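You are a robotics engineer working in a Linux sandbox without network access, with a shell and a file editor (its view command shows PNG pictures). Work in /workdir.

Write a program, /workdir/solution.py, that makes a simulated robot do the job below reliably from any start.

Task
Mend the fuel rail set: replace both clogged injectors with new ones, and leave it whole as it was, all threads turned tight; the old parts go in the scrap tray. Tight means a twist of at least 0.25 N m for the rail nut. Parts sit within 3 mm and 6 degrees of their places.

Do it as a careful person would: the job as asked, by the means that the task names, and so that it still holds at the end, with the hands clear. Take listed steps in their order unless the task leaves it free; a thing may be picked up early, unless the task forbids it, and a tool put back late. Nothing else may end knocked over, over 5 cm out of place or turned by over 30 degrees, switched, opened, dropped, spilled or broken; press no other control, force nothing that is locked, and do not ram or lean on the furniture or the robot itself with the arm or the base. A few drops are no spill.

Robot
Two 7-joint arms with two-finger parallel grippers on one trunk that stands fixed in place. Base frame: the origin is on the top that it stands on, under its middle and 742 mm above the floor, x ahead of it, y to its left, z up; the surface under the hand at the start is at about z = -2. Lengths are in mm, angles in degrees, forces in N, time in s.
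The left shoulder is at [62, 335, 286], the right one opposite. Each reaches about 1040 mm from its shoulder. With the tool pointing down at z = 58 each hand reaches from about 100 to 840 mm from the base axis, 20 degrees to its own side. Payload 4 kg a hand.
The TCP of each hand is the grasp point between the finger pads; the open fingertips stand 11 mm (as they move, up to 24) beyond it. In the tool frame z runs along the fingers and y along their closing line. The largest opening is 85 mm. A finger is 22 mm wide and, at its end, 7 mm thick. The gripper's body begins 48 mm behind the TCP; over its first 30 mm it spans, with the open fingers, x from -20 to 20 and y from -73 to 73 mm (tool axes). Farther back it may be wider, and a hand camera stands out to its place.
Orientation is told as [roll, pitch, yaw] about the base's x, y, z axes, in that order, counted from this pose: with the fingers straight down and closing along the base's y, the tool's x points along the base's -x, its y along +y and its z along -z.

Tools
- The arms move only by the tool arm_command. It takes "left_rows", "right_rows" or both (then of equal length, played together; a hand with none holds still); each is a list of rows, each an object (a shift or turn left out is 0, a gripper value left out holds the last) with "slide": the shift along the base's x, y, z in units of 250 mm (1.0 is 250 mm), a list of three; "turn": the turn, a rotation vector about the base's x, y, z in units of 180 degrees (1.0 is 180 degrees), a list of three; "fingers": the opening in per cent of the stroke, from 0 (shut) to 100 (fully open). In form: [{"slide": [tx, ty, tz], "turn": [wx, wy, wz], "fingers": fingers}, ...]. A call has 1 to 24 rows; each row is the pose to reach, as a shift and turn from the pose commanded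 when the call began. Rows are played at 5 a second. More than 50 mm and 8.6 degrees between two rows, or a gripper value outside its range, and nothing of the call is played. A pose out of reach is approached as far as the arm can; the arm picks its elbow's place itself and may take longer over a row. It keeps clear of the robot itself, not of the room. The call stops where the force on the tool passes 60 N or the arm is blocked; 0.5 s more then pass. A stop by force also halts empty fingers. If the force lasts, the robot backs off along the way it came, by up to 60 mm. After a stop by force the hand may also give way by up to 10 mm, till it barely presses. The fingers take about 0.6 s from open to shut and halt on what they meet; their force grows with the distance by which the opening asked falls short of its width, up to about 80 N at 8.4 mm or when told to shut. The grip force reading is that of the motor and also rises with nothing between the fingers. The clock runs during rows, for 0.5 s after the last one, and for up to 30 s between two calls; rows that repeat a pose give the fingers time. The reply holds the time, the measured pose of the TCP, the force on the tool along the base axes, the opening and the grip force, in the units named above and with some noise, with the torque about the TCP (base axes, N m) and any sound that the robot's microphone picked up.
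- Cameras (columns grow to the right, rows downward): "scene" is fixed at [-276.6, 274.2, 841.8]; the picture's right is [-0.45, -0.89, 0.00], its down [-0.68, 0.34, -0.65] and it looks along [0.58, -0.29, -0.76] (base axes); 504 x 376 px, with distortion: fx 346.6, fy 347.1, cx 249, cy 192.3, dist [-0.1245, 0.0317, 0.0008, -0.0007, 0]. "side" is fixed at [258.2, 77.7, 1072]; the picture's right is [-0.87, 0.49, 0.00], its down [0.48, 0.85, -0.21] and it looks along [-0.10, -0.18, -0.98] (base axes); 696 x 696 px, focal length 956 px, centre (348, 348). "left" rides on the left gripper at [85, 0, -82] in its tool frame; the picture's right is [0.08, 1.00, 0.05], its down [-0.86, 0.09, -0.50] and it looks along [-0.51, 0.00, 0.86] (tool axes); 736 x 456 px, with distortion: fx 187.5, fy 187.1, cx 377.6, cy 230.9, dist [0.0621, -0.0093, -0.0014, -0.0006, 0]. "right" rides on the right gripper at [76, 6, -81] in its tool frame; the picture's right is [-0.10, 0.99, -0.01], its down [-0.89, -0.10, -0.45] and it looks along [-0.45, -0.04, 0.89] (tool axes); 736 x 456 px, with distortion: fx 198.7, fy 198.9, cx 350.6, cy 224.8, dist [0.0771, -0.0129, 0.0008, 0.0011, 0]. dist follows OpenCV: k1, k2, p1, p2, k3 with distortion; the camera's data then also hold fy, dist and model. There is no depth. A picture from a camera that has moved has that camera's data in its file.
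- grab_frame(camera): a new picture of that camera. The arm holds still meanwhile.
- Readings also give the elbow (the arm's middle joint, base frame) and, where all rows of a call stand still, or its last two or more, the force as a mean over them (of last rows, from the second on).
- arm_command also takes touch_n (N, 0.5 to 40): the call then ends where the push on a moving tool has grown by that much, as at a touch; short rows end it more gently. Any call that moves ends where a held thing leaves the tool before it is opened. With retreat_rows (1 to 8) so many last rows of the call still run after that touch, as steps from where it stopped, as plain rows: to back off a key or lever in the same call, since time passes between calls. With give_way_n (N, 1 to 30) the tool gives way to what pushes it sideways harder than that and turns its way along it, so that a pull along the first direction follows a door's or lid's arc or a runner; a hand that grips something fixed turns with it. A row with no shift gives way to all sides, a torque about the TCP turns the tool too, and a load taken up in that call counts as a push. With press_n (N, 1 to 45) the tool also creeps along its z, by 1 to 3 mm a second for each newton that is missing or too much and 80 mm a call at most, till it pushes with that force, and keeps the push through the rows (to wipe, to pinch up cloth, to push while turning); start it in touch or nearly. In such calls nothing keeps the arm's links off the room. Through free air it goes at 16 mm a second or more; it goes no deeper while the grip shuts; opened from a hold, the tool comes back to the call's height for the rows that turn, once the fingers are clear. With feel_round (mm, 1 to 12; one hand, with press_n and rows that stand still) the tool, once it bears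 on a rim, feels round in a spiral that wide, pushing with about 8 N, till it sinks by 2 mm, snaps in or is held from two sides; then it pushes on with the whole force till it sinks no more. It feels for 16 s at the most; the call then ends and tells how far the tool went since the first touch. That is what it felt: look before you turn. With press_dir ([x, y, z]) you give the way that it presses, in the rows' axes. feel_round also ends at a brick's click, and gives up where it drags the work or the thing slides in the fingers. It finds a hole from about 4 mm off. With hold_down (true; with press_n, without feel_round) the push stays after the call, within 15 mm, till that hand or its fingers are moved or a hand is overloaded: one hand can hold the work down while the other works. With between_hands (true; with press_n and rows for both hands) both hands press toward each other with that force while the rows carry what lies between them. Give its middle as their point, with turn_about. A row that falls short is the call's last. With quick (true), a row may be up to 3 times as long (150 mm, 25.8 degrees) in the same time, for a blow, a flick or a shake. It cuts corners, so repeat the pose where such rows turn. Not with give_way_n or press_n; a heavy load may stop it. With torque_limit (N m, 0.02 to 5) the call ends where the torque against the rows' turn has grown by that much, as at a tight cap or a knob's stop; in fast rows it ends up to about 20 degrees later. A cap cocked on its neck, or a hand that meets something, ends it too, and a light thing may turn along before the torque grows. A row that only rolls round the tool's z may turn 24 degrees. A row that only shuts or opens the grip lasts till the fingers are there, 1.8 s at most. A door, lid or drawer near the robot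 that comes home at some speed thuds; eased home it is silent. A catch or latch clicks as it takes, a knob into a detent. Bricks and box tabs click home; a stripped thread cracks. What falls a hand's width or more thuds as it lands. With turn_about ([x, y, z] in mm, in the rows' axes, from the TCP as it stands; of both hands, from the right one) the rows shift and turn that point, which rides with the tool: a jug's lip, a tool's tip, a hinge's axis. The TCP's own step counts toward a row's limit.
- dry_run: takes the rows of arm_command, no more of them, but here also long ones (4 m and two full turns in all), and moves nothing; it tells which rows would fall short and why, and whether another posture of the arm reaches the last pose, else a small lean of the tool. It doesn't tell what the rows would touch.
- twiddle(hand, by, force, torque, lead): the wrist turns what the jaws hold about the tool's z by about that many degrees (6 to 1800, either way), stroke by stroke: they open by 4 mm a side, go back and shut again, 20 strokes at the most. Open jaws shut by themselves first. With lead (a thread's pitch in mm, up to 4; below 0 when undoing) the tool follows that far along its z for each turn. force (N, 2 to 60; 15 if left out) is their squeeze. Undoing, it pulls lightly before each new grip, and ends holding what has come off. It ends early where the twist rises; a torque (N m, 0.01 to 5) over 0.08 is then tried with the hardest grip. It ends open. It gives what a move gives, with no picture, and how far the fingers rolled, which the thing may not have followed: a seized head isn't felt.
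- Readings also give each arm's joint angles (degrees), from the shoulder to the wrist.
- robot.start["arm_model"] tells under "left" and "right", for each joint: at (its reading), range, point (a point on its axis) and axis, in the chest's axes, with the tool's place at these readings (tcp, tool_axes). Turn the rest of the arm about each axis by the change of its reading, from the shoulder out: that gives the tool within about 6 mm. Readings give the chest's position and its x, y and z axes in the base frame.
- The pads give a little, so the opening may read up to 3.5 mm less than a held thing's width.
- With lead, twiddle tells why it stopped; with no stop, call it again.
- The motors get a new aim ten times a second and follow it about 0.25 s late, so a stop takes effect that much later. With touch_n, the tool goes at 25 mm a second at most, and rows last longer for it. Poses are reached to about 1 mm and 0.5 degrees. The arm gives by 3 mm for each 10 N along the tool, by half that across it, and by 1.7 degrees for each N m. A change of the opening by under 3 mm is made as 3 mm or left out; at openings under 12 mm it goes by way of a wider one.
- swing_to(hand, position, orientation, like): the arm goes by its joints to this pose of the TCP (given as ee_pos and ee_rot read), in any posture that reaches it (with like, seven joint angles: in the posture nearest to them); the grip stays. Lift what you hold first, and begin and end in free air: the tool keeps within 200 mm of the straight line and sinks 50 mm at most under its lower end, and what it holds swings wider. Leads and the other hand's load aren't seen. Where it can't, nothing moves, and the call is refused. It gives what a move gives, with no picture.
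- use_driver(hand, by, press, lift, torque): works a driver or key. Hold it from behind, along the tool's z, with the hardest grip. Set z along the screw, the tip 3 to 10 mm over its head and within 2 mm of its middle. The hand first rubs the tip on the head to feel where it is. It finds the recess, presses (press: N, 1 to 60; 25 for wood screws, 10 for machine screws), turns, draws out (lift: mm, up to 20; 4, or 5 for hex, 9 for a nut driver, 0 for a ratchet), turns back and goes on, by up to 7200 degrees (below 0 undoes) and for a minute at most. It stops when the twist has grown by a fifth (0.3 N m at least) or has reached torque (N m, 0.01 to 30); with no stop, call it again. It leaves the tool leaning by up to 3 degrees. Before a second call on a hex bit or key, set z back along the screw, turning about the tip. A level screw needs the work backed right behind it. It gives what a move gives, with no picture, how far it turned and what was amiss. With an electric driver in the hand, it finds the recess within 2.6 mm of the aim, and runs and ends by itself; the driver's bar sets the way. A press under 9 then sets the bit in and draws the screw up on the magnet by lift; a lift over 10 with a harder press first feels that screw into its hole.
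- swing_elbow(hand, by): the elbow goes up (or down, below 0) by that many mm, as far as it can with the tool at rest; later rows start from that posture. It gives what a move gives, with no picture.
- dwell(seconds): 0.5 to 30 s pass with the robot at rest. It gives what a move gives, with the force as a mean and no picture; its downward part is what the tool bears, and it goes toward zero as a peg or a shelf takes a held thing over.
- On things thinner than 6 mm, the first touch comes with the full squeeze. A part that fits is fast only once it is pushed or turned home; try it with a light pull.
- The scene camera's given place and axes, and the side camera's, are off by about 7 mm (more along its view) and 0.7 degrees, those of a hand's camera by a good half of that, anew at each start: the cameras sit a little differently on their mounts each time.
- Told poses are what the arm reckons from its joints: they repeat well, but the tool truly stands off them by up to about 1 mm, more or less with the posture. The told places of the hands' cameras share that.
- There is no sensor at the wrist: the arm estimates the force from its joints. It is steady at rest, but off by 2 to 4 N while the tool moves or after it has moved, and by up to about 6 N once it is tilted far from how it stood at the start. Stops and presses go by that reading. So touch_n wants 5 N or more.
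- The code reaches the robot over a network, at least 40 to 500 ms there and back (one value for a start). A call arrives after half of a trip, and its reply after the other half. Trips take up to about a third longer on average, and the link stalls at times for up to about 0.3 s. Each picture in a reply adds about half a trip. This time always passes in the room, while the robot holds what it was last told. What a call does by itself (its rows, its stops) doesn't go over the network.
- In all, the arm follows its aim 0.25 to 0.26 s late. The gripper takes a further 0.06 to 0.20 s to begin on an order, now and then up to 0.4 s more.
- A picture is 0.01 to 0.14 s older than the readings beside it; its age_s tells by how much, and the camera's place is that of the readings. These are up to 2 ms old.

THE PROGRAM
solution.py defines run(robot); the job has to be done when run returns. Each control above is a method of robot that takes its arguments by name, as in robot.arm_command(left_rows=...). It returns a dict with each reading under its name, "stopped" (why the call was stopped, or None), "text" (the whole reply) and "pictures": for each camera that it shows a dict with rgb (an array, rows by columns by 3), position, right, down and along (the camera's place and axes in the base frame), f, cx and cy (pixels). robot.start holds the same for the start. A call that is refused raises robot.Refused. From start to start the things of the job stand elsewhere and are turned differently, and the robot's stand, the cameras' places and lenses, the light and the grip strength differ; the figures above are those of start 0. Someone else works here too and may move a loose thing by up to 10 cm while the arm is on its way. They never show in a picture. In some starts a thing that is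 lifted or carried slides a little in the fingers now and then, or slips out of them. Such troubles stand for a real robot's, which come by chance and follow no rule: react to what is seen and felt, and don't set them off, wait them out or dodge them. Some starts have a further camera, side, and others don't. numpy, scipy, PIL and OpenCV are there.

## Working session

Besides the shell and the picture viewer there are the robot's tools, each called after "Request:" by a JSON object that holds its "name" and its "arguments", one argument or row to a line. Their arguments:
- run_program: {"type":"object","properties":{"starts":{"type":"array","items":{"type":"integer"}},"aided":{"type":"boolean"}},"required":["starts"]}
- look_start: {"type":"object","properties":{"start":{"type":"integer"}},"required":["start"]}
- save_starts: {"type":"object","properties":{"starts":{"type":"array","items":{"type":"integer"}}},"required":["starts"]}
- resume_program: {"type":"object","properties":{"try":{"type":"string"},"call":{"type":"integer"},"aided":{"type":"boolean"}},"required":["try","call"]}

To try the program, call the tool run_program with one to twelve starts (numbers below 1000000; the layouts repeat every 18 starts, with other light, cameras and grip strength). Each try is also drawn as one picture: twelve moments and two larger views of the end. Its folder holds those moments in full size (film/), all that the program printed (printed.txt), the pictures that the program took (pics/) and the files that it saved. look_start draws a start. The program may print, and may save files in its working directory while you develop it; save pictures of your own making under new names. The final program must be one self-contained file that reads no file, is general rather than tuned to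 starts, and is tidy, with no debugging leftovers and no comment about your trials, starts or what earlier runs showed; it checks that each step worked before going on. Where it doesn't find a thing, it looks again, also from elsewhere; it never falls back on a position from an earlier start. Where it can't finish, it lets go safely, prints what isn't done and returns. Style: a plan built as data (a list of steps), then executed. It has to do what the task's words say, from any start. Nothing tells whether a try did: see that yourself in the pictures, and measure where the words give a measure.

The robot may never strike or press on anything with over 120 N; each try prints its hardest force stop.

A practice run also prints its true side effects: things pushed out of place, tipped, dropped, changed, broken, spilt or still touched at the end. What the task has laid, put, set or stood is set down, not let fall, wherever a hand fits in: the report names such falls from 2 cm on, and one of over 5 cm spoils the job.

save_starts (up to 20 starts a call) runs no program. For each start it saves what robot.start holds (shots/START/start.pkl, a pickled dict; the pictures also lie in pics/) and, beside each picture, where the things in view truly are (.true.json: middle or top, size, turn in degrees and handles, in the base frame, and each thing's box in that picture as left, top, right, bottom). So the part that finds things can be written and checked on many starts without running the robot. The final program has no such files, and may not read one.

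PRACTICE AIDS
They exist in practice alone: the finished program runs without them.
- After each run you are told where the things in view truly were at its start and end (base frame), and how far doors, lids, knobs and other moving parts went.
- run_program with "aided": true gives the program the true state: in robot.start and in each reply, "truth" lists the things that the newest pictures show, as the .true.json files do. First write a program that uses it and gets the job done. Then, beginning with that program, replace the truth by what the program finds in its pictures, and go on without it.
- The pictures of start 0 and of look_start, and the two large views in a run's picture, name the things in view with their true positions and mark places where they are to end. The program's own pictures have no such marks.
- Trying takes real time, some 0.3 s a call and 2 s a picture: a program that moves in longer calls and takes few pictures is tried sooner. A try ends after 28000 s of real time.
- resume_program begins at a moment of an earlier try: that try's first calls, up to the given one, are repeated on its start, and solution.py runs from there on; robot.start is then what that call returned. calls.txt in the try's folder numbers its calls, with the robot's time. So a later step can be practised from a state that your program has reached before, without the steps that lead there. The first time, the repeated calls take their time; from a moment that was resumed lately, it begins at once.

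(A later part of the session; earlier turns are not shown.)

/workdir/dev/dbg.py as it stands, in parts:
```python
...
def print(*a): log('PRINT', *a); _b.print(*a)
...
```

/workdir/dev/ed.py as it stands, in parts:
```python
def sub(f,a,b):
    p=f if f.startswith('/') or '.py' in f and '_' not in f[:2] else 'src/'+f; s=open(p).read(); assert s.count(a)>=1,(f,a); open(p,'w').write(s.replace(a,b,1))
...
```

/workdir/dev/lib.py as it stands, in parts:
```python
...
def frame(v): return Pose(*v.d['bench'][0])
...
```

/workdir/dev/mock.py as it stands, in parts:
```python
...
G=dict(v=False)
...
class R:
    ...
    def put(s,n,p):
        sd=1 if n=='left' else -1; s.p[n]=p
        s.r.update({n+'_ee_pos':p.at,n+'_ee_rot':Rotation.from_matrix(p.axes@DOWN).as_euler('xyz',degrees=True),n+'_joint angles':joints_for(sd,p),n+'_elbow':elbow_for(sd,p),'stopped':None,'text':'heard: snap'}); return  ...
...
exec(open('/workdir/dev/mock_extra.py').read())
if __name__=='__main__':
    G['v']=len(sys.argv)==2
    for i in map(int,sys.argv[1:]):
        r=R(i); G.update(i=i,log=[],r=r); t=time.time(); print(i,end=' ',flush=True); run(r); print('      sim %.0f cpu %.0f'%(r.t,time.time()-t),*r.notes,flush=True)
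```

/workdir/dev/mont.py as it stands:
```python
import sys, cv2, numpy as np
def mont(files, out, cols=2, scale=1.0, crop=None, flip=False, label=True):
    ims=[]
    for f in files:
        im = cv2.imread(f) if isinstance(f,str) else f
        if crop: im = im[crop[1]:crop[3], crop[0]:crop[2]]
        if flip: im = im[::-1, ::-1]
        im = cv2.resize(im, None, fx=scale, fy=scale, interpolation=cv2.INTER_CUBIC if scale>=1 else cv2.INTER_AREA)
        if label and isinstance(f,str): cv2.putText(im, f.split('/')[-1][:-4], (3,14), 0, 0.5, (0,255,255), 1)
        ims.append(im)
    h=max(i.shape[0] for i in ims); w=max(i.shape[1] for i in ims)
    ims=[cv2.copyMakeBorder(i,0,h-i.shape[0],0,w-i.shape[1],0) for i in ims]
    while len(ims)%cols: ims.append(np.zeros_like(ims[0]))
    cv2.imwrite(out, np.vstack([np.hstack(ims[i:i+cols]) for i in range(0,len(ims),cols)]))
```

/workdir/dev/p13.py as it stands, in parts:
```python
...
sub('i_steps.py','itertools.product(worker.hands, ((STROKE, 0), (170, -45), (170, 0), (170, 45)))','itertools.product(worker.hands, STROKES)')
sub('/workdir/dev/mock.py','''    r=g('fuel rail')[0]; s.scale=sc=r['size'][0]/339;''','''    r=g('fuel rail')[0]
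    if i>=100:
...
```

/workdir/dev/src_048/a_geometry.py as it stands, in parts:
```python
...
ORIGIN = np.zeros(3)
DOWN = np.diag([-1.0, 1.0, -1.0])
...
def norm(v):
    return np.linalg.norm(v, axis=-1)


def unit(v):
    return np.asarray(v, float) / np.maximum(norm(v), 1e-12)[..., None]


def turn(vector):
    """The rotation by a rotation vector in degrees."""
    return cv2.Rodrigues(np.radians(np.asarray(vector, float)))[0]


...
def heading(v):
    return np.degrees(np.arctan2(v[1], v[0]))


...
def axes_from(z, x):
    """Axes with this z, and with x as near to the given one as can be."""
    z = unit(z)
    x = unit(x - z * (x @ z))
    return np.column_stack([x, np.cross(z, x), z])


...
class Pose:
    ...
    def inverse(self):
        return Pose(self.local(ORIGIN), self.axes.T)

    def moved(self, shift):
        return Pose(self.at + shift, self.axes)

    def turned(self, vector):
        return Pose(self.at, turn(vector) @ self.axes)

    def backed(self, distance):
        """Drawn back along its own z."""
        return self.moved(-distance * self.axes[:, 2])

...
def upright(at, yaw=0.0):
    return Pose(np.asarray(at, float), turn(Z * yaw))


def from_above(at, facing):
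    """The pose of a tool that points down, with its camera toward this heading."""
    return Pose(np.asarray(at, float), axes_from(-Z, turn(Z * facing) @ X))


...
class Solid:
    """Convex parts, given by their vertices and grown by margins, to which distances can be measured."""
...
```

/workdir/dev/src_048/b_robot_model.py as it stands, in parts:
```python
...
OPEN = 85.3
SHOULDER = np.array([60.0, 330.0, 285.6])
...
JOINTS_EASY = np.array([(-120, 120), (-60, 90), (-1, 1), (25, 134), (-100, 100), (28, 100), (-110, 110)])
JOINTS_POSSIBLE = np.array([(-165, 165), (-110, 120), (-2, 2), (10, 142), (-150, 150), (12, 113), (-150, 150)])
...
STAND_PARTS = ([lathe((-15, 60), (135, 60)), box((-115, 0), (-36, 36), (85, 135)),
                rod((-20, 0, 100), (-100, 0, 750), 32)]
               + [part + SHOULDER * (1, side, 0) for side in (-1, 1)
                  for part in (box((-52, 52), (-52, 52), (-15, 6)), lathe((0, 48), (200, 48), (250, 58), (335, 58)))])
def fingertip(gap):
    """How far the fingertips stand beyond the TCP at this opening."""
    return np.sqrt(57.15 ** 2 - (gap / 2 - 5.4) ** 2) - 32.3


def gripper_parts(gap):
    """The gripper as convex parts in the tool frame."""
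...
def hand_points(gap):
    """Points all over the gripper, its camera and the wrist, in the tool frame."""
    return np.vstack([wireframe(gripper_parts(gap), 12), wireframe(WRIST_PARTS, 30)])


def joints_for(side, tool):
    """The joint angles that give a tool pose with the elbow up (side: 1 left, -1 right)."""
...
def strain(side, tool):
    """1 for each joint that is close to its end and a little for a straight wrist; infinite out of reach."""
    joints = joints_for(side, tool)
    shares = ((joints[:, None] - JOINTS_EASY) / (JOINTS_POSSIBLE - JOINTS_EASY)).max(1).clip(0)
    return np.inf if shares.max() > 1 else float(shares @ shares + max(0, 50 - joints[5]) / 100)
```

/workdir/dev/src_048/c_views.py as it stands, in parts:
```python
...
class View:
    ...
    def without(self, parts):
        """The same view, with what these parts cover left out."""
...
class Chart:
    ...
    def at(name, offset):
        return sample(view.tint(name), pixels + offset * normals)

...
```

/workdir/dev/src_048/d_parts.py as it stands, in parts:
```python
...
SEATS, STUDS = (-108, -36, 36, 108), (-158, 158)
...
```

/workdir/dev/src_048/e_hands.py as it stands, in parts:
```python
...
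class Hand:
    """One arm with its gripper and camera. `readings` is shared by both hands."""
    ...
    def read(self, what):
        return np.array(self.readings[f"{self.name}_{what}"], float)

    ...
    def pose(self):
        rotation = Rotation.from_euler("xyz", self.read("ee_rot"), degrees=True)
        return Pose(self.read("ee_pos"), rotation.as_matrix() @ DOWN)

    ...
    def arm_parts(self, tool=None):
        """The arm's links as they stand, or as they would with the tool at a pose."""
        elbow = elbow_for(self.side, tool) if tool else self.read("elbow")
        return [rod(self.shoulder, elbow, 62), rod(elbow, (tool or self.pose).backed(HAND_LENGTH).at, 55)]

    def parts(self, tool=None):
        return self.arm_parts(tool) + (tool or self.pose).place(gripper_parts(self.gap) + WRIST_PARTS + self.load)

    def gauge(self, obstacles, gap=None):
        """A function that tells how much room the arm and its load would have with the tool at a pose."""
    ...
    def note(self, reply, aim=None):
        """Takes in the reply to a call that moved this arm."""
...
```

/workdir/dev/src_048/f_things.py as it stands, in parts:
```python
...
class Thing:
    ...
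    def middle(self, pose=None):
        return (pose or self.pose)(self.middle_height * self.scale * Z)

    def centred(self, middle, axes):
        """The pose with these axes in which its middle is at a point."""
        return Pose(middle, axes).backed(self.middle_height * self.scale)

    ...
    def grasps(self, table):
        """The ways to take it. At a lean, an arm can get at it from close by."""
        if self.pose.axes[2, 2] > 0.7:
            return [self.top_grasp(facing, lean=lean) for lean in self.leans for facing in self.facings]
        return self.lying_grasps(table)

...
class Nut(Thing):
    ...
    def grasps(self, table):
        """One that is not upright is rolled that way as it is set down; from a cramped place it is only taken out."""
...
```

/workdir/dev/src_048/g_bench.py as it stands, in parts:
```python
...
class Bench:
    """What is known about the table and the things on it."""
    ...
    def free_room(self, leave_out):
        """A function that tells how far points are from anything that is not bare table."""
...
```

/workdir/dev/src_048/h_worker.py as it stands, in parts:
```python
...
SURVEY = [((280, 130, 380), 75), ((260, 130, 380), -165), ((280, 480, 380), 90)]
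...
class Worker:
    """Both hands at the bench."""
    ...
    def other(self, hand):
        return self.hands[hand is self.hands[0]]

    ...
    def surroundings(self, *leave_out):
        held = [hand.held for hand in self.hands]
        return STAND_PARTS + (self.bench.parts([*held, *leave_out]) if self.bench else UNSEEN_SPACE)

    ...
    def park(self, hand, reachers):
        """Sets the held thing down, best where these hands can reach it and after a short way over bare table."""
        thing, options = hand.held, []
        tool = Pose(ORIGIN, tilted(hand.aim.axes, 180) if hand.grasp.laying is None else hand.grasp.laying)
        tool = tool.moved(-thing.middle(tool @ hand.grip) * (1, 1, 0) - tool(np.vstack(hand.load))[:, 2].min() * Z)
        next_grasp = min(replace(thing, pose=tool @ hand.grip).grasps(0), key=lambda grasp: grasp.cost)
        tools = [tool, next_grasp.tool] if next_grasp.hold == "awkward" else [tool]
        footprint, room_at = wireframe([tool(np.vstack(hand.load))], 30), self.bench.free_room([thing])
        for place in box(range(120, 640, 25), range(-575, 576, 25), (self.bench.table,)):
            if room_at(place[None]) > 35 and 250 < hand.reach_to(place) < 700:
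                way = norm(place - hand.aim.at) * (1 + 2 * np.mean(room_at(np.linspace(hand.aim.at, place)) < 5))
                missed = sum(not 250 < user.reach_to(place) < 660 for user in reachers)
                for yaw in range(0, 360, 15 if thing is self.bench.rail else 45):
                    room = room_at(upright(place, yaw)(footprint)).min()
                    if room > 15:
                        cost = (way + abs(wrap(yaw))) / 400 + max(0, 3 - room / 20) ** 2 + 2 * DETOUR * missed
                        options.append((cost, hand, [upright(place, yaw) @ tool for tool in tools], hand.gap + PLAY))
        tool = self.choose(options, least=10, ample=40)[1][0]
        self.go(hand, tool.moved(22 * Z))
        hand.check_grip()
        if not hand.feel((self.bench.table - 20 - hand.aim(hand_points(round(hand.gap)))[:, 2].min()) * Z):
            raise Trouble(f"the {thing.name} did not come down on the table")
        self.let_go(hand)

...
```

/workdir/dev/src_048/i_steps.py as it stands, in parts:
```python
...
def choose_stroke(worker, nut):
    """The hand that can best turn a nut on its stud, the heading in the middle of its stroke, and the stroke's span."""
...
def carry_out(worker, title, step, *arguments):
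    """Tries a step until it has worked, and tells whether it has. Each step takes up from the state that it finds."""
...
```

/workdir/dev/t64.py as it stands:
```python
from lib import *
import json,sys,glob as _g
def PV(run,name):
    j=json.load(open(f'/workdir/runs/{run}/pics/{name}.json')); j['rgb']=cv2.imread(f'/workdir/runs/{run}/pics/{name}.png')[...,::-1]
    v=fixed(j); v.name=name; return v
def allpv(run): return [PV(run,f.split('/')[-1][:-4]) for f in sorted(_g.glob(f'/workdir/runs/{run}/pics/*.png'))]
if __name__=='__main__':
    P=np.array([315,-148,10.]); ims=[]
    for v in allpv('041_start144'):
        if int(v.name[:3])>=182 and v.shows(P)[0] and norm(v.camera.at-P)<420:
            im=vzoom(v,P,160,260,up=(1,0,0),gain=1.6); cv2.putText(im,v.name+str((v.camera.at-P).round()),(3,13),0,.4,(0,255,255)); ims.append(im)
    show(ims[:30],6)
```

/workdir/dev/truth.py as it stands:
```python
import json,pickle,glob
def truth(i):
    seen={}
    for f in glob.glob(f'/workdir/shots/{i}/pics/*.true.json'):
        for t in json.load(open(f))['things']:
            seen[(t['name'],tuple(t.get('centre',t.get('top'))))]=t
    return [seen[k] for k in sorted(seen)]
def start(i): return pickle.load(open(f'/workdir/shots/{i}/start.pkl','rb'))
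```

View /workdir/v/a.jpg

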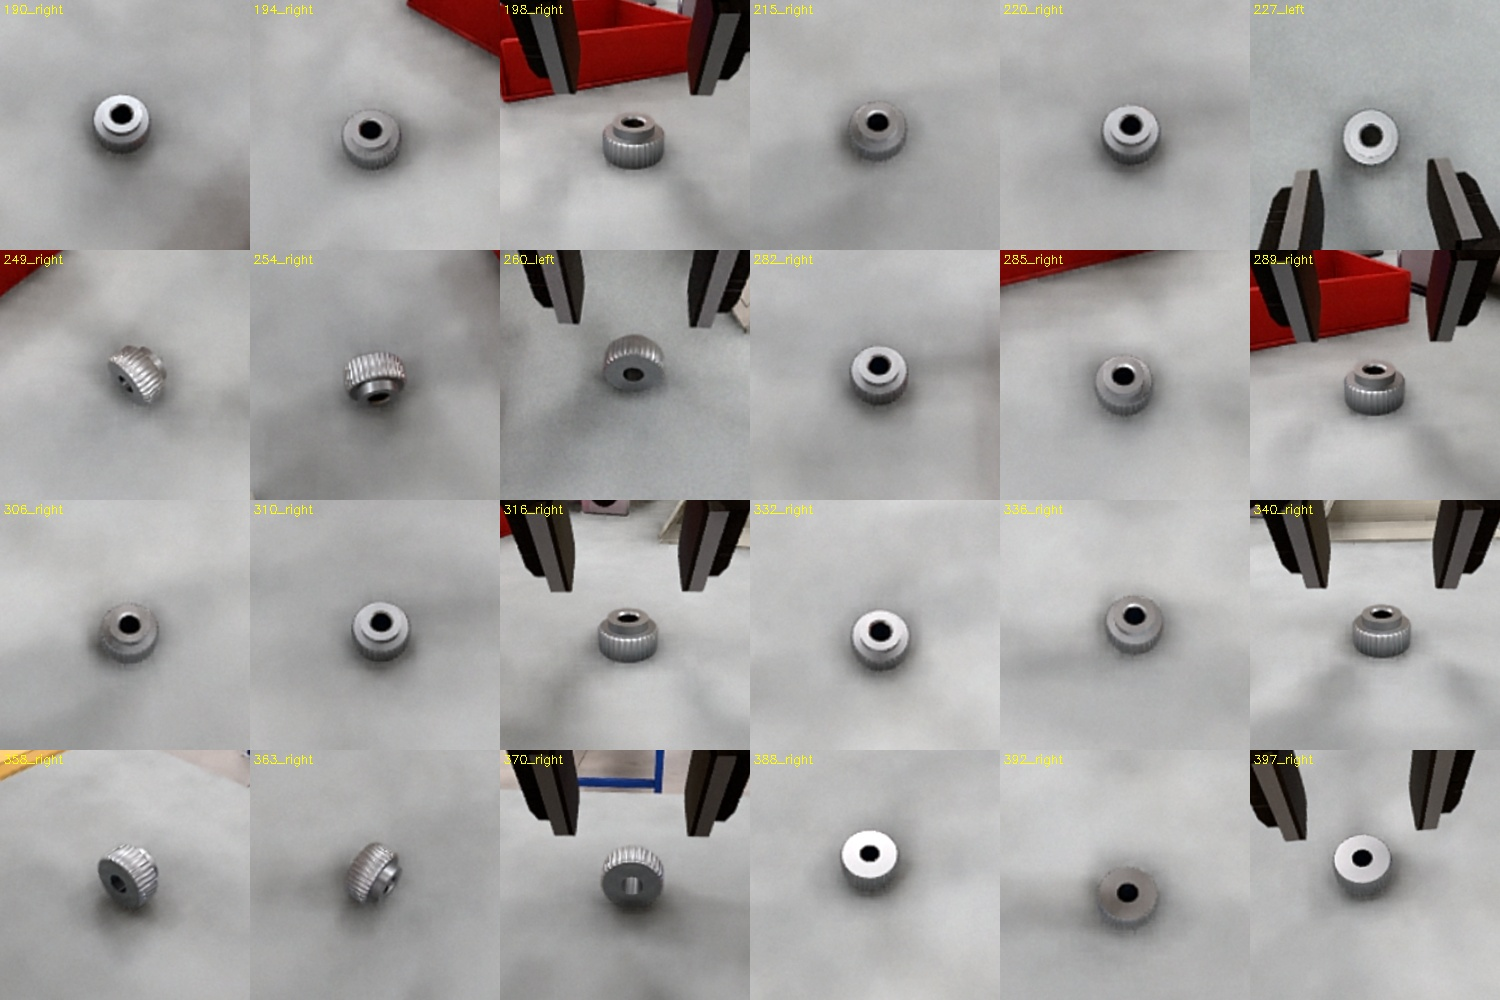

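```bash
cd /workdir/dev; cat > t83.py <<'E'
from t64 import *
import lib,os,time
from truth import start
r='048_start160'
def fake(name,v):
    h=Hand.__new__(Hand); h.name=name; h.side=1 if name=='left' else -1; h.shoulder=SHOULDER*(1,h.side,1); h.held=None; return h
class Rb:
    class Refused(Exception): pass
    def dry_run(s,**k): return dict(text='every row is in reach')
rb=Rb(); rb.start=start(0); w=Worker(rb)
f='/tmp/bench160.pkl'
vs=[]
for n,(place,facing) in zip(['009_left','015_left','020_left','027_right','032_right','037_right'],SURVEY*2):
    h=w.hands['right' in n]; tool=from_above(np.multiply(place,(1,h.side,1)),facing*h.side); o=w.other(h)
    vs.append(PV(r,n).without(h.arm_parts(tool)+tool.place(gripper_parts(OPEN))+o.parts(o.rest)+STAND_PARTS))
b=Bench(vs); w.bench=b; print(b.frame.at,b.scale,b.bare.sum())
nut=b.nuts[1]; nut.mounted=False; b.nuts[0].pose=upright((450,375,b.table)); hand=w.hands[1]
class Done(Exception): pass
def go(h,goal,gap=None): raise Done(goal)
w.go=go
for P,way in (((350,-270),137),((447,-400),96),((471,-400),76)):
    nut.pose=nut.centred(np.array([*P,b.table+7.5]),DOWN)
    gs=[g for g in nut.grasps(b.table) if g.cost<5]
    g=min(gs,key=lambda g:norm((g.tool@hand.mount).axes[:,2]-(*(0.85*turn(Z*way)@X)[:2],-.53)))
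    print(P,g.cost,(g.tool@hand.mount).axes[:,2])
    hand.held=nut; hand.grasp=g; hand.grip=g.tool.inverse()@nut.pose; hand.aim=g.tool.moved(30*Z); hand.readings['right_finger_gap']=24.
    ch=w.choose
    def choose(options,**k):
        print(' options',len(options),'finite',sum(np.isfinite(strain(-1,o[2][0])) for o in options),sum(np.isfinite(strain(-1,o[2][-1])) for o in options),sum(np.isfinite(max(strain(-1,p) for p in o[2])) for o in options))
        o=options[0]; pts=hand_points(36); print(' lowest',[(p(pts)[:,2]+20*(pts[:,2]>-20)).min()-b.table for p in o[2]],[p.axes[:,(0,2)].T for p in o[2]])
        return ch(options,**k)
    w.choose=choose
    try: w.park(hand,[hand])
    except Done as d: print(' ok',d.args[0].at)
    except NoRoom as e: print(' NoRoom')
    w.choose=ch
room=b.free_room([nut]); im=np.uint8(np.clip(room(b.chart.points)*3,0,255))[::-1,::-1]; cv2.imwrite('/workdir/v/a.jpg',cv2.resize(im,None,fx=4,fy=4))
E
python3 t83.py
```

```text
[266.67  93.55 -17.9 ] 1.0642077205345184 15270
(350, -270) 1.3333333333333333 [-0.63  0.58 -0.52]
 options 856 finite 78 682 71
 lowest [np.float64(23.451640045966954), np.float64(25.9243633779673)] [array([[ 0.59, -0.49,  0.64],
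       [ 0.49, -0.41, -0.77]]), array([[ 0.7 , -0.59, -0.41],
       [-0.31,  0.26, -0.91]])]
 NoRoom
(447, -400) 1.3333333333333333 [-0.11  0.85 -0.52]
 options 856 finite 76 688 69
 lowest [np.float64(23.45164004596695), np.float64(25.924363377967296)] [array([[ 0.13, -0.75,  0.64],
       [ 0.11, -0.63, -0.77]]), array([[ 0.16, -0.9 , -0.41],
       [-0.07,  0.4 , -0.91]])]
 NoRoom
(471, -400) 1.3333333333333333 [ 0.18  0.84 -0.52]
 options 856 finite 83 673 75
 lowest [np.float64(23.451640045966965), np.float64(25.924363377967303)] [array([[-0.13, -0.75,  0.64],
       [-0.11, -0.63, -0.77]]), array([[-0.16, -0.9 , -0.41],
       [ 0.07,  0.4 , -0.91]])]
 ok [ 492.02 -466.9    32.58]
```

```bash
cd /workdir/dev; python3 - <<'E'
s=open('t83.py').read()
s=s.replace("        return ch(options,**k)","""        parts=w.surroundings()+w.hands[0].parts(w.hands[0].rest); S=Solid(parts); G=hand.gauge(S,36); seen=0
        for o in options:
            if np.isfinite(max(strain(-1,p) for p in o[2])) and P[0]==350:
                rr=[G(p) for p in o[2]]; k=int(np.argmin(rr)); j=int(np.argmin([G(o[2][k],Solid([p])) for p in parts]))
                print('   ',o[2][0].at.round(),round(heading(o[2][0].axes[:,2])),np.round(rr),j,parts[j].mean(0).round(),round(o[0],1),round(strain(-1,o[2][0]),1))
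        print(sorted({tuple((o[2][0]@hand.grip)(7.5*Z)[:2].round(-0)//5*5) for o in options}))
        return ch(options,**k)""")
open('t84.py','w').write(s)
E
python3 t84.py | cut -c1-200 | head -90
```

```text
[266.67  93.55 -17.9 ] 1.0642077205345184 15270
(350, -270) 1.3333333333333333 [-0.63  0.58 -0.52]
 options 856 finite 78 682 71
 lowest [np.float64(23.451640045966954), np.float64(25.9243633779673)] [array([[ 0.59, -0.49,  0.64],
       [ 0.49, -0.41, -0.77]]), array([[ 0.7 , -0.59, -0.41],
       [-0.31,  0.26, -0.91]])]
    [107. 211.  11.] -40 [-33.   6.] 6 [ 60. 330. 196.] 6.1 0.8
    [103. 199.  11.] 5 [-53.  -2.] 2 [-60.  -0. 425.] 5.9 0.5
    [133. 189.  11.] 140 [  7. -48.] 77 [ 85. 347. 494.] 6.1 0.9
    [137. 201.  11.] -175 [1. 5.] 35 [267.  94. 114.] 6.1 0.5
    [107. 236.  11.] -40 [-47.   6.] 6 [ 60. 330. 196.] 3.6 0.6
    [103. 224.  11.] 5 [-47.  -2.] 2 [-60.  -0. 425.] 3.8 0.4
    [133. 214.  11.] 140 [ 10. -63.] 6 [ 60. 330. 196.] 4.3 0.7
    [137. 226.  11.] -175 [ 5. -6.] 6 [ 60. 330. 196.] 4.1 0.4
    [132. 211.  11.] -40 [-50.  -3.] 6 [ 60. 330. 196.] 5.2 0.7
    [128. 199.  11.] 5 [-36.  -4.] 2 [-60.  -0. 425.] 5.2 0.5
    [158. 189.  11.] 140 [ -9. -59.] 6 [ 60. 330. 196.] 5.5 0.8
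    [162. 201.  11.] -175 [-8. 22.] 47 [285. 207.  76.] 5.6 0.5
    [132. 236.  11.] -40 [-50.  -2.] 6 [ 60. 330. 196.] 2.8 0.6
    [128. 224.  11.] 5 [-33.  -7.] 2 [-60.  -0. 425.] 3.0 0.4
    [158. 214.  11.] 140 [ -9. -82.] 6 [ 60. 330. 196.] 3.3 0.6
    [162. 226.  11.] -175 [-5.  4.] 20 [293. 260.  72.] 3.3 0.4
    [132. 261.  11.] -40 [-47.   1.] 6 [ 60. 330. 196.] 4.2 0.7
    [128. 249.  11.] 5 [-29.  -4.] 2 [-60.  -0. 425.] 4.6 0.3
    [158. 239.  11.] 140 [ -5. -88.] 6 [ 60. 330. 196.] 4.8 0.4
    [162. 251.  11.] -175 [ -6. -13.] 6 [ 60. 330. 196.] 5.2 0.3
    [128. 274.  11.] 5 [-46.  -6.] 6 [ 60. 330. 196.] 6.2 0.2
    [134. 262.  11.] 50 [-2. -4.] 6 [ 60. 330. 196.] 6.7 1.2
    [158. 264.  11.] 140 [ -1. -76.] 6 [ 60. 330. 196.] 6.9 0.3
    [162. 276.  11.] -175 [ -2. -37.] 6 [ 60. 330. 196.] 6.9 0.2
    [157. 211.  11.] -40 [-53.  -7.] 6 [ 60. 330. 196.] 4.7 0.7
    [153. 199.  11.] 5 [-20.  -7.] 2 [-60.  -0. 425.] 4.8 0.5
    [183. 189.  11.] 140 [ -8. -60.] 6 [ 60. 330. 196.] 4.9 0.7
    [187. 201.  11.] -175 [-9. 20.] 35 [267.  94. 114.] 5.0 0.5
    [157. 236.  11.] -40 [-55.  -7.] 6 [ 60. 330. 196.] 3.4 0.5
    [153. 224.  11.] 5 [-17. -10.] 2 [-60.  -0. 425.] 3.4 0.4
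    [183. 214.  11.] 140 [ -9. -83.] 6 [ 60. 330. 196.] 3.7 0.5
    [187. 226.  11.] -175 [-7.  8.] 20 [293. 260.  72.] 3.5 0.4
    [157. 261.  11.] -40 [-53.  -8.] 6 [ 60. 330. 196.] 3.7 0.5
    [153. 249.  11.] 5 [-15.  -8.] 2 [-60.  -0. 425.] 3.6 0.3
    [183. 239.  11.] 140 [ -8. -88.] 6 [ 60. 330. 196.] 3.9 0.4
    [187. 251.  11.] -175 [ -8. -16.] 77 [ 85. 347. 494.] 3.7 0.3
    [153. 274.  11.] 5 [-36.  -6.] 6 [ 60. 330. 196.] 3.7 0.2
    [183. 264.  11.] 140 [ -6. -78.] 77 [ 85. 347. 494.] 4.0 0.2
    [187. 276.  11.] -175 [ -7. -40.] 77 [ 85. 347. 494.] 3.8 0.2
    [153. 299.  11.] 5 [-50.  -3.] 6 [ 60. 330. 196.] 4.6 0.1
    [183. 289.  11.] 140 [ -6. -76.] 6 [ 60. 330. 196.] 5.2 0.1
    [187. 301.  11.] -175 [  5. -62.] 6 [ 60. 330. 196.] 5.0 0.4
    [153. 324.  11.] 5 [-54.  18.] 6 [ 60. 330. 196.] 15.3 0.0
    [153. 349.  11.] 5 [-50.  24.] 6 [ 60. 330. 196.] 15.2 0.0
    [182. 236.  11.] -40 [-78.  -8.] 6 [ 60. 330. 196.] 6.6 0.5
    [178. 224.  11.] 5 [-1. -8.] 35 [267.  94. 114.] 6.5 0.3
    [208. 214.  11.] 140 [ -9. -66.] 6 [ 60. 330. 196.] 6.9 0.4
    [212. 226.  11.] -175 [-9.  4.] 20 [293. 260.  72.] 6.4 0.4
    [178. 299.  11.] 5 [-48.   1.] 6 [ 60. 330. 196.] 5.8 0.1
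    [208. 289.  11.] 140 [ -9. -77.] 77 [ 85. 347. 494.] 6.2 0.1
    [ 521. -467.   11.] 95 [-37.   6.] 27 [909.  -8. 137.] 2.9 0.9
    [ 531. -437.   11.] -130 [-94.  19.] 27 [909.  -8. 137.] 2.8 0.9
    [ 519. -433.   11.] -85 [ -1. -17.] 27 [909.  -8. 137.] 2.8 1.0
    [ 521. -442.   11.] 95 [-34.  10.] 27 [909.  -8. 137.] 2.3 0.9
    [ 519. -408.   11.] -85 [-10. -13.] 27 [909.  -8. 137.] 2.1 1.0
    [ 521. -417.   11.] 95 [-30.  -3.] 27 [909.  -8. 137.] 1.8 0.9
    [ 519. -383.   11.] -85 [-18.  -9.] 26 [594.  -9. 131.] 1.6 1.0
    [ 521. -392.   11.] 95 [-29. -28.] 27 [909.  -8. 137.] 1.5 0.9
    [ 519. -358.   11.] -85 [-26.  -5.] 26 [594.  -9. 131.] 1.4 0.9
    [ 521. -367.   11.] 95 [-25. -45.] 26 [594.  -9. 131.] 1.2 0.9
    [ 519. -333.   11.] -85 [-33.  -1.] 26 [594.  -9. 131.] 1.0 0.9
    [ 521. -342.   11.] 95 [-21. -60.] 26 [594.  -9. 131.] 1.0 0.9
    [ 519. -308.   11.] -85 [-48.   3.] 26 [594.  -9. 131.] 0.8 0.9
    [ 521. -317.   11.] 95 [-17. -58.] 26 [594.  -9. 131.] 1.4 0.9
    [ 519. -283.   11.] -85 [-56.   7.] 26 [594.  -9. 131.] 1.1 0.9
    [ 546. -367.   11.] 95 [-47. -55.] 26 [594.  -9. 131.] 4.3 0.7
    [ 544. -333.   11.] -85 [-49. -26.] 26 [594.  -9. 131.] 4.3 0.8
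    [ 546. -342.   11.] 95 [-43. -72.] 26 [594.  -9. 131.] 3.6 0.7
    [ 544. -308.   11.] -85 [-59. -22.] 26 [594.  -9. 131.] 3.5 0.7
    [ 546. -317.   11.] 95 [-39. -71.] 26 [594.  -9. 131.] 2.9 0.7
    [ 544. -283.   11.] -85 [-70. -18.] 26 [594.  -9. 131.] 2.7 0.7
[(np.float64(120.0), np.float64(-75.0)), (np.float64(120.0), np.float64(-50.0)), (np.float64(120.0), np.float64(-25.0)), (np.float64(120.0), np.float64(0.0)), (np.float64(120.0), np.float64(25.0)), (nTraceback (most recent call last):
  File "/workdir/dev/t84.py", line 39, in <module>
    try: w.park(hand,[hand])
         ~~~~~~^^^^^^^^^^^^^
  File "/workdir/dev/src/h_worker.py", line 294, in park
    tool = self.choose(options, least=10, ample=40)[1][0]
           ~~~~~~~~~~~^^^^^^^^^^^^^^^^^^^^^^^^^^^^^
  File "/workdir/dev/t84.py", line 37, in choose
    return ch(options,**k)
TypeError: lib.Worker.choose() argument after ** must be a mapping, not int
```

View /workdir/v/a.jpg

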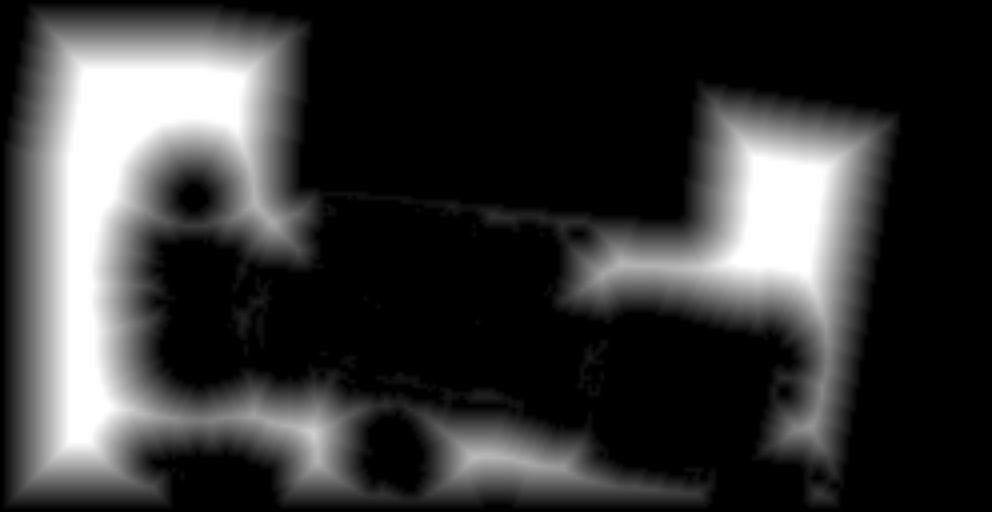

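```bash
cd /workdir/dev; ls /tmp/bare_* | wc -l; cat mock_extra.py; nproc; cat > t85.py <<'E'
"""righting a dropped nut, kinematically"""
import sys,io,contextlib
src=open('/workdir/dev/mock.py').read().split("if __name__")[0]; exec(src)
def nfind(s,*a):
    z=s.pose.axes[2,2]; m=s.middle(); t=G['b'].table
    if z>0.6: return s.centred(np.array([*m[:2],t+7.5*s.scale]),np.eye(3)),1.
    if z<-0.46: return s.centred(np.array([*m[:2],t+7.5*s.scale]),DOWN),1.
    return s.centred(np.array([*m[:2],t+12.4*s.scale]),axes_from(unit(s.pose.axes[:,2]*(1,1,0)),Z)),1.
Nut.find=nfind; Nut.fit=lambda s,v,p:nfind(s); Nut.sight_error=0
for i in map(int,sys.argv[1:]):
    out=[]
    for trial in range(4):
        r=R(i); G.update(i=i,log=[],r=r); w=Worker(r); rng=np.random.default_rng(i*10+trial)
        for h in w.hands: h.note(r.put(h.name,h.rest))
        w.bench=b=Bench([]); k=trial%2; nut=b.nuts[k]; nut.home=nut.pose; nut.mounted=False; nut.taker=w.hands[k]; room=b.free_room([nut])
        while True:
            p=b.frame((STUDS[k]*rng.uniform(.9,3),rng.uniform(-150,300),0))
            if room(p[None])>18: break
        nut.pose=nut.centred(p+7.5*Z,DOWN if trial<3 or k else axes_from(turn(Z*rng.uniform(0,360))@X,Z))
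        f=io.StringIO(); t=time.time()
        with contextlib.redirect_stdout(f): ok=carry_out(w,'x',put_aside,nut)
        tr=[l.split(': ')[1][:22] for l in f.getvalue().splitlines()]
        print(i,trial,'lr'[k],p[:2].round(),'OK' if ok else 'FAIL',len(tr),set(tr) or '','sim %.0f cpu %.0f'%(r.t,time.time()-t),flush=True)
E
cat > t85.sh <<'E'
export OMP_NUM_THREADS=1 OPENBLAS_NUM_THREADS=1
(python3 t85.py $(seq 0 8) > /tmp/m1 2>&1 & python3 t85.py $(seq 9 17) > /tmp/m2 2>&1; wait); cat /tmp/m1 /tmp/m2 > $1; grep -v "OK 0" $1; grep -c "OK 0" $1; awk '{for(i=1;i<NF;i++){if($i=="sim")s+=$(i+1); if($i=="cpu")c+=$(i+1)}} END{print s/NR,c/NR}' $1
E
time timeout 560 bash t85.sh /tmp/r0
```

```text
12

_se=Hand.search
def search(s,*a):
    t=time.time(); r=_se(s,*a); G['r'].notes.append('S%s/%.0fs'%(r and len(r),time.time()-t)); return r
Hand.search=search
_rf=reach_for
def reach_for(w,t,c):
    h,g=_rf(w,t,c)
    if t.name=='injector': G['r'].notes.append('P%s%d/%d'%(h.name[0],h.reach_to(t.pose.at),round(angle_between(g.tool.axes[:,2],-Z))))
    return h,g
_tm=Hand.twist_met
Hand.twist_met=lambda s,a:(_tm(s,a),-a/20)[1]

_cs=choose_stroke
def choose_stroke(w,n):
    h,m,s=_cs(w,n)
    if s<260: G['r'].notes.append('K%s%d'%(h.name[0],s))
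    return h,m,s
2
0 1 r [ 563. -283.] OK 1 {'there is no pose with '} sim 180 cpu 8
4 0 l [311. 471.] FAIL 8 {'no hand can bring the ', 'there is no pose with '} sim 1074 cpu 74
4 3 r [ 152. -312.] OK 1 {'there is no pose with '} sim 179 cpu 8
9 2 l [149. 462.] OK 1 {'there is no pose with '} sim 185 cpu 8
9 3 r [ 288. -364.] OK 5 {'there is no pose with '} sim 330 cpu 18
17 0 l [444. 360.] FAIL 8 {'there is no pose with '} sim 297 cpu 18
17 1 r [ 415. -226.] OK 3 {'no hand can bring the '} sim 753 cpu 61
17 3 r [ 301. -227.] FAIL 8 {'no hand can bring the '} sim 1713 cpu 165
64
179.917 10.0556
real	7m28.353s
user	12m0.369s
sys	0m0.786s
```

```bash
cd /workdir/dev; sed -e 's/for trial in range(4):/for trial in [int(os.environ["T"])]:/' -e 's/import sys,io,contextlib/import sys,io,contextlib,os/' -e 's/with contextlib.redirect_stdout(f): ok=/G["v"]=True; ATTEMPTS=2; ok=/' t85.py > t86.py; export OMP_NUM_THREADS=1; (T=0 python3 t86.py 4 17 > /tmp/a 2>&1 & T=3 python3 t86.py 17 > /tmp/b 2>&1; wait); grep -v look_at /tmp/a /tmp/b | cut -c1-150; ls /tmp/bare_*
```

```text
/tmp/a:      choose l c6.3 r17 awkward [316.9 475.8  26.6] 32
/tmp/a:      choose l c5.3 r17 awkward [316.9 475.8  26.6] 32
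/tmp/a:Trouble in the step 'x': there is no pose with room enough.
/tmp/a:      park l c0.8 r55  [397.9 521.5  32.6] 0
/tmp/a:      choose l c6.3 r28 awkward [396.4 532.8  26.6] 32
/tmp/a:      choose l c5.3 r28 awkward [396.4 532.8  26.6] 32
/tmp/a:Trouble in the step 'x': there is no pose with room enough.
/tmp/a:4 0 l [311. 471.] FAIL 0  sim 65 cpu 4
/tmp/a:      choose l c6.3 r12 awkward [444.9 367.4  23. ] 32
/tmp/a:      choose l c5.3 r12 awkward [444.9 367.4  23. ] 32
/tmp/a:Trouble in the step 'x': there is no pose with room enough.
/tmp/a:      park l c2.0 r23  [347.6 371.3  29.1] 0
/tmp/a:      choose l c6.3 r32 awkward [348.9 381.8  23. ] 32
/tmp/a:      choose l c5.3 r32 awkward [348.9 381.8  23. ] 32
/tmp/a:Trouble in the step 'x': there is no pose with room enough.
/tmp/a:17 0 l [444. 360.] FAIL 0  sim 56 cpu 4
/tmp/b:      choose r c6.4 r8 awkward [ 306.6 -231.9   23. ] 32
/tmp/b:      choose r c5.4 r8 awkward [ 306.6 -231.9   23. ] 32
/tmp/b:      park r c1.8 r41  [ 543.5 -482.5   22.2] 40
/tmp/b:      choose r c5.8 r43 awkward [ 545.3 -503.5   23.5] 24
/tmp/b:      choose r c4.8 r43 awkward [ 545.3 -503.5   23.5] 24
/tmp/b:      park r c0.3 r42  [ 544.1 -489.8   19.6] 24
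/tmp/b:      choose r c5.1 r21 top [ 545.  -500.    21.8] 0
/tmp/b:      choose r c4.1 r21 top [ 545.  -500.    21.8] 0
/tmp/b:      park r c0.3 r46  [ 520.  -500.    21.8] 0
/tmp/b:      choose r c5.1 r16 top [ 520.  -500.    21.8] 0
/tmp/b:      choose r c4.1 r16 top [ 520.  -500.    21.8] 0
/tmp/b:      park r c0.3 r41  [ 495.  -500.    21.8] 0
/tmp/b:      choose r c5.2 r40 top [ 495.  -500.    21.8] 0
/tmp/b:      choose r c4.2 r40 top [ 495.  -500.    21.8] 0
/tmp/b:      park r c0.3 r43  [ 495.  -525.    21.8] 0
/tmp/b:      choose r c5.1 r43 top [ 495.  -525.    21.8] 0
/tmp/b:      choose r c4.1 r43 top [ 495.  -525.    21.8] 0
/tmp/b:      park r c0.3 r55  [ 470.  -525.    21.8] 0
/tmp/b:Trouble in the step 'x': no hand can bring the nut to its place.
/tmp/b:      choose r c5.2 r55 top [ 470.  -525.    21.8] 0
/tmp/b:      choose r c4.2 r55 top [ 470.  -525.    21.8] 0
/tmp/b:      park r c0.3 r55  [ 470.  -500.    21.8] 0
/tmp/b:      choose r c5.2 r55 top [ 470.  -500.    21.8] 0
/tmp/b:      choose r c4.2 r55 top [ 470.  -500.    21.8] 0
/tmp/b:      park r c0.4 r55  [ 470.  -475.    21.8] 0
/tmp/b:      choose r c5.2 r55 top [ 470.  -475.    21.8] 0
/tmp/b:      choose r c4.2 r55 top [ 470.  -475.    21.8] 0
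/tmp/b:      park r c0.3 r37  [ 495.  -475.    21.8] 0
/tmp/b:      choose r c5.2 r38 top [ 495.  -475.    21.8] 0
/tmp/b:      choose r c4.2 r38 top [ 495.  -475.    21.8] 0
/tmp/b:      park r c0.4 r55  [ 470.  -450.    21.8] 0
/tmp/b:      choose r c5.2 r55 top [ 470.  -450.    21.8] 0
/tmp/b:      choose r c4.2 r55 top [ 470.  -450.    21.8] 0
/tmp/b:      park r c0.4 r55  [ 470.  -425.    21.8] 0
/tmp/b:      choose r c5.2 r55 top [ 470.  -425.    21.8] 0
/tmp/b:      choose r c4.2 r55 top [ 470.  -425.    21.8] 0
/tmp/b:      park r c0.4 r55  [ 470.  -400.    21.8] 0
/tmp/b:Trouble in the step 'x': no hand can bring the nut to its place.
/tmp/b:17 3 r [ 301. -227.] FAIL 0  sim 409 cpu 27
/tmp/bare_1.pkl
/tmp/bare_10.pkl
/tmp/bare_12.pkl
/tmp/bare_14.pkl
/tmp/bare_15.pkl
/tmp/bare_16.pkl
/tmp/bare_17.pkl
/tmp/bare_4.pkl
/tmp/bare_5.pkl
/tmp/bare_6.pkl
/tmp/bare_8.pkl
/tmp/bare_9.pkl
```

```bash
cd /workdir/dev; cat > t87.py <<'E'
from lib import *
for name,lean,facing in (('high40',40,180),('high36',36,180),('low32',32,0),('low36',36,0),('high24',24,180),('low24',24,0)):
    t=from_above(ORIGIN,facing).turned(Y*lean); pts=hand_points(36); t=t.backed(fingertip(24)-6).moved(10*Z)
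    print(name,'x up' if t.axes[2,0]>0 else 'x down', 'points',round(heading(t.axes[:,2])),'lowest body',t(pts[pts[:,2]<-20])[:,2].min().round())
    for reach in range(300,760,50):
        row=''
        for way in range(0,360,15):
            T=upright((60+reach,330,-5),way+180)@t; j=joints_for(1,T); sh=((j[:,None]-JOINTS_EASY)/(JOINTS_POSSIBLE-JOINTS_EASY)).max(1)
            row+=' .' if sh.max()<=1 else ' %d'%(sh.argmax()+1)
        print(reach,row)
E
python3 t87.py
```

```text
high40 x up points 180 lowest body 31.0
300  4 4 4 4 7 7 7 7 7 7 7 7 7 7 7 7 7 7 7 7 7 4 4 4
350  4 4 4 7 7 7 7 7 7 7 7 7 7 7 7 7 7 7 7 7 7 7 4 4
400  4 4 4 7 7 7 7 7 7 7 7 7 7 7 7 7 7 7 7 7 7 7 4 4
450  7 7 7 7 7 7 . . 7 7 7 7 7 7 7 7 7 . . 7 7 7 7 7
500  7 7 7 7 . . . . . 7 7 7 7 7 7 7 . . . . . 7 7 7
550  7 7 7 . . . . . . . 6 6 6 6 6 . . . . . . . 7 7
600  7 7 7 . . . . . . 4 6 6 6 6 6 4 . . . . . . 7 7
650  7 7 . . . . . 4 4 4 6 6 6 6 6 4 4 4 . . . . . 7
700  7 . . . . . . 4 4 4 6 6 6 6 6 4 4 4 . . . . . .
750  7 . . . . . 4 4 4 4 6 6 6 6 6 4 4 4 4 . . . . .
high36 x up points 180 lowest body 34.0
300  4 4 4 4 7 7 7 7 7 7 7 7 7 7 7 7 7 7 7 7 7 4 4 4
350  4 4 4 7 7 7 7 7 7 7 7 7 7 7 7 7 7 7 7 7 7 7 4 4
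400  4 4 7 7 7 7 7 7 7 7 7 7 7 7 7 7 7 7 7 7 7 7 7 4
450  7 7 7 7 7 . . . 7 7 7 7 7 7 7 7 7 . . . 7 7 7 7
500  7 7 7 7 . . . . . 7 7 7 7 7 7 7 . . . . . 7 7 7
550  7 7 7 . . . . . . . 7 6 6 6 7 . . . . . . . 7 7
600  7 7 . . . . . . . 4 6 6 6 6 6 4 . . . . . . . 7
650  7 . . . . . . . 4 4 4 6 6 6 4 4 4 . . . . . . .
700  7 6 . . . . . 4 4 4 4 6 6 6 4 4 4 4 . . . . . 6
750  6 . . . . . 4 4 4 4 4 6 6 6 4 4 4 4 4 . . . . .
low32 x down points 180 lowest body 22.0
300  4 4 4 4 . . . . . . . . . . . . . . . . . 4 4 4
350  4 4 4 4 . . . . . . . . . . . . . . . . . 4 4 4
400  4 4 . . . . . . . . . . . . . . . . . . . . . 4
450  5 5 . . . . . . . . . . . . . . . . . . . . . 5
500  5 . . . . . . . . . . . . . . . . . . . . . . .
550  5 . . . . . . . . . . . . . . . . . . . . . . .
600  5 . . . . . . . . 4 4 4 6 4 4 4 . . . . . . . .
650  5 6 . . . . . . 4 4 4 4 6 4 4 4 4 . . . . . . 6
700  7 . . . . . . 4 4 4 4 4 6 4 4 4 4 4 . . . . . .
750  7 . . . . . 4 4 4 4 4 4 6 4 4 4 4 4 4 . . . . .
low36 x down points 180 lowest body 12.0
300  4 4 4 4 . . . . . . . . . . . . . . . . . 4 4 4
350  4 4 4 4 . . . . . . . . . . . . . . . . . 4 4 4
400  4 4 4 . . . . . . . . . . . . . . . . . . . 4 4
450  5 5 . . . . . . . . . . . . . . . . . . . . . 5
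500  5 5 . . . . . . . . . . . . . . . . . . . . . 5
550  5 . . . . . . . . . . 6 6 6 . . . . . . . . . .
600  5 . . . . . . . . 4 6 6 6 6 6 4 . . . . . . . .
650  5 . . . . . . . 4 4 4 6 6 6 4 4 4 . . . . . . .
700  5 6 . . . . . 4 4 4 4 6 6 6 4 4 4 4 . . . . . 6
750  7 . . . . . 4 4 4 4 4 6 6 6 4 4 4 4 4 . . . . .
high24 x up points 180 lowest body 40.0
300  4 4 4 4 7 7 7 7 7 7 7 7 7 7 7 7 7 7 7 7 7 4 4 4
350  4 4 7 7 7 7 . 7 7 7 7 7 7 7 7 7 7 7 . 7 7 7 7 4
400  7 7 7 7 . . . . 7 7 7 7 7 7 7 7 7 . . . . 7 7 7
450  7 7 . . . . . . . 7 7 7 7 7 7 7 . . . . . . . 7
500  7 6 . . . . . . . 7 7 7 7 7 7 7 . . . . . . . 6
550  6 6 . . . . . . . . 7 7 7 7 7 . . . . . . . . 6
600  6 6 . . . . . . . . 7 7 7 7 7 . . . . . . . . 6
650  . . . . . . . . . 4 4 4 7 4 4 4 . . . . . . . .
700  . . . . . . . 4 4 4 4 4 7 4 4 4 4 4 . . . . . .
750  . . . . . . 4 4 4 4 4 4 7 4 4 4 4 4 4 . . . . .
low24 x down points 180 lowest body 40.0
300  4 4 4 4 . . . . . . . . . . . . . . . . . 4 4 4
350  4 4 4 . . . . . . . . . . . . . . . . . . . 4 4
400  5 5 . . . . . . . . . . . . . . . . . . . . . 5
450  5 . . . . . . . . . . . . . . . . . . . . . . .
500  5 6 . . . . . . . . . . . . . . . . . . . . . 6
550  7 6 . . . . . . . . . . . . . . . . . . . . . 6
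600  7 6 . . . . . . . . . . 4 . . . . . . . . . . 6
650  7 . . . . . . . . 4 4 4 4 4 4 4 . . . . . . . .
700  7 . . . . . . 4 4 4 4 4 4 4 4 4 4 4 . . . . . .
750  7 7 . . . . 4 4 4 4 4 4 4 4 4 4 4 4 4 . . . . 7
```

```bash
cd /workdir/dev; python3 - <<'E'
from ed import sub
sub('h_worker.py','range(0, 360, 15 if thing is self.bench.rail else 45)','range(0, 360, 15 if thing is self.bench.rail or len(tools) > 1 else 45)')
for f in ('t85.py','t86.py'):
    s=open(f).read().replace("nut.mounted=False; nut.taker=w.hands[k];","nut.taker=choose_stroke(w,nut)[0]; nut.mounted=False;"); open(f,'w').write(s)
E
time timeout 575 bash t85.sh /tmp/r1
```

```text
real	9m35.015s
user	3m38.094s
sys	0m0.323s
```

```bash
cd /workdir/dev; sleep 45; cat /tmp/m1 /tmp/m2; pgrep -af t85
```

```text
0 0 l [145. 319.] OK 0  sim 153 cpu 7
0 1 r [ 563. -283.] OK 0  sim 152 cpu 7
0 2 l [338. 231.] OK 0  sim 163 cpu 7
0 3 r [ 416. -406.] OK 0  sim 128 cpu 6
1 0 l [110. 534.] OK 0  sim 133 cpu 6
1 1 r [140. -91.] OK 0  sim 143 cpu 6
1 2 l [ 78. 435.] OK 0  sim 129 cpu 6
1 3 r [ 492. -319.] OK 0  sim 134 cpu 6
2 0 l [401. 249.] OK 0  sim 107 cpu 6
2 1 r [ 306. -329.] OK 0  sim 123 cpu 6
2 2 l [593. 453.] OK 0  sim 98 cpu 6
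2 3 r [ 328. -304.] OK 0  sim 125 cpu 6
3 0 l [287. 305.] OK 0  sim 135 cpu 7
3 1 r [ 230. -374.] OK 0  sim 132 cpu 7
3 2 l [355. 291.] OK 0  sim 131 cpu 7
3 3 r [ 429. -188.] OK 0  sim 127 cpu 6
4 0 l [311. 471.] OK 0  sim 134 cpu 6
4 1 r [ 490. -354.] OK 0  sim 121 cpu 5
4 2 l [195. 465.] OK 0  sim 128 cpu 5
4 3 r [ 152. -312.] OK 0  sim 130 cpu 6
5 0 l [509. 496.] OK 0  sim 103 cpu 5
5 1 r [ 272. -362.] OK 0  sim 143 cpu 6
5 2 l [392. 440.] OK 0  sim 104 cpu 5
5 3 r [ 554. -159.] OK 0  sim 135 cpu 6
6 0 l [319. 507.] OK 0  sim 128 cpu 6
6 1 r [ 502. -170.] OK 0  sim 133 cpu 5
6 2 l [205. 466.] OK 0  sim 122 cpu 6
6 3 r [ 608. -219.] OK 0  sim 163 cpu 6
7 0 l [492. 345.] OK 0  sim 134 cpu 5
7 1 r [ 399. -161.] OK 0  sim 112 cpu 5
7 2 l [124. 236.] OK 0  sim 140 cpu 6
7 3 r [ 316. -260.] OK 0  sim 113 cpu 6
8 0 l [164. 292.] OK 0  sim 124 cpu 6
8 1 r [ 431. -540.] OK 0  sim 96 cpu 5
8 2 l [541. 378.] OK 0  sim 121 cpu 5
8 3 r [ 176. -342.] OK 0  sim 127 cpu 6
9 0 l [414. 363.] OK 0  sim 122 cpu 6
9 1 r [ 181. -299.] OK 0  sim 162 cpu 7
9 2 l [149. 462.] OK 1 {'there is no pose with '} sim 185 cpu 10
9 3 r [ 288. -364.] OK 2 {'there is no pose with '} sim 256 cpu 14
10 0 l [469. 295.] OK 0  sim 119 cpu 6
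10 1 r [ 198. -543.] OK 0  sim 131 cpu 6
10 2 l [422.  76.] OK 0  sim 122 cpu 6
10 3 r [ 467. -338.] OK 0  sim 142 cpu 6
11 0 l [355. 410.] OK 0  sim 116 cpu 6
11 1 r [ 212. -236.] OK 0  sim 157 cpu 7
11 2 l [133. 363.] OK 0  sim 137 cpu 6
11 3 r [ 203. -209.] OK 0  sim 154 cpu 7
12 0 l [212. 488.] OK 0  sim 128 cpu 6
12 1 r [ 344. -375.] OK 0  sim 140 cpu 6
12 2 l [264. 473.] OK 0  sim 128 cpu 6
12 3 r [ 191. -155.] OK 0  sim 151 cpu 6
13 0 l [173. 362.] OK 0  sim 124 cpu 6
13 1 r [ 374. -299.] OK 0  sim 128 cpu 6
13 2 l [539. 440.] OK 0  sim 126 cpu 6
13 3 r [ 328. -405.] OK 0  sim 132 cpu 6
14 0 l [150. 292.] OK 0  sim 143 cpu 6
14 1 r [ 535. -274.] OK 0  sim 129 cpu 6
14 2 l [236. 394.] OK 0  sim 144 cpu 7
14 3 r [ 649. -143.] OK 0  sim 153 cpu 6
15 0 l [416. 343.] OK 0  sim 140 cpu 5
15 1 r [ 514. -398.] OK 0  sim 110 cpu 5
15 2 l [231. 157.] OK 0  sim 128 cpu 6
15 3 r [ 461. -482.] OK 0  sim 101 cpu 5
16 0 l [432. 392.] OK 0  sim 116 cpu 5
16 1 r [ 394. -233.] OK 0  sim 144 cpu 6
16 2 l [536. 406.] OK 0  sim 136 cpu 6
16 3 r [ 422. -271.] OK 0  sim 136 cpu 6
17 0 l [444. 360.] OK 0  sim 146 cpu 6
17 1 r [ 415. -226.] FAIL 8 {'no hand can bring the '} sim 2300 cpu 163
17 2 l [159. 263.] OK 0  sim 142 cpu 6
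```

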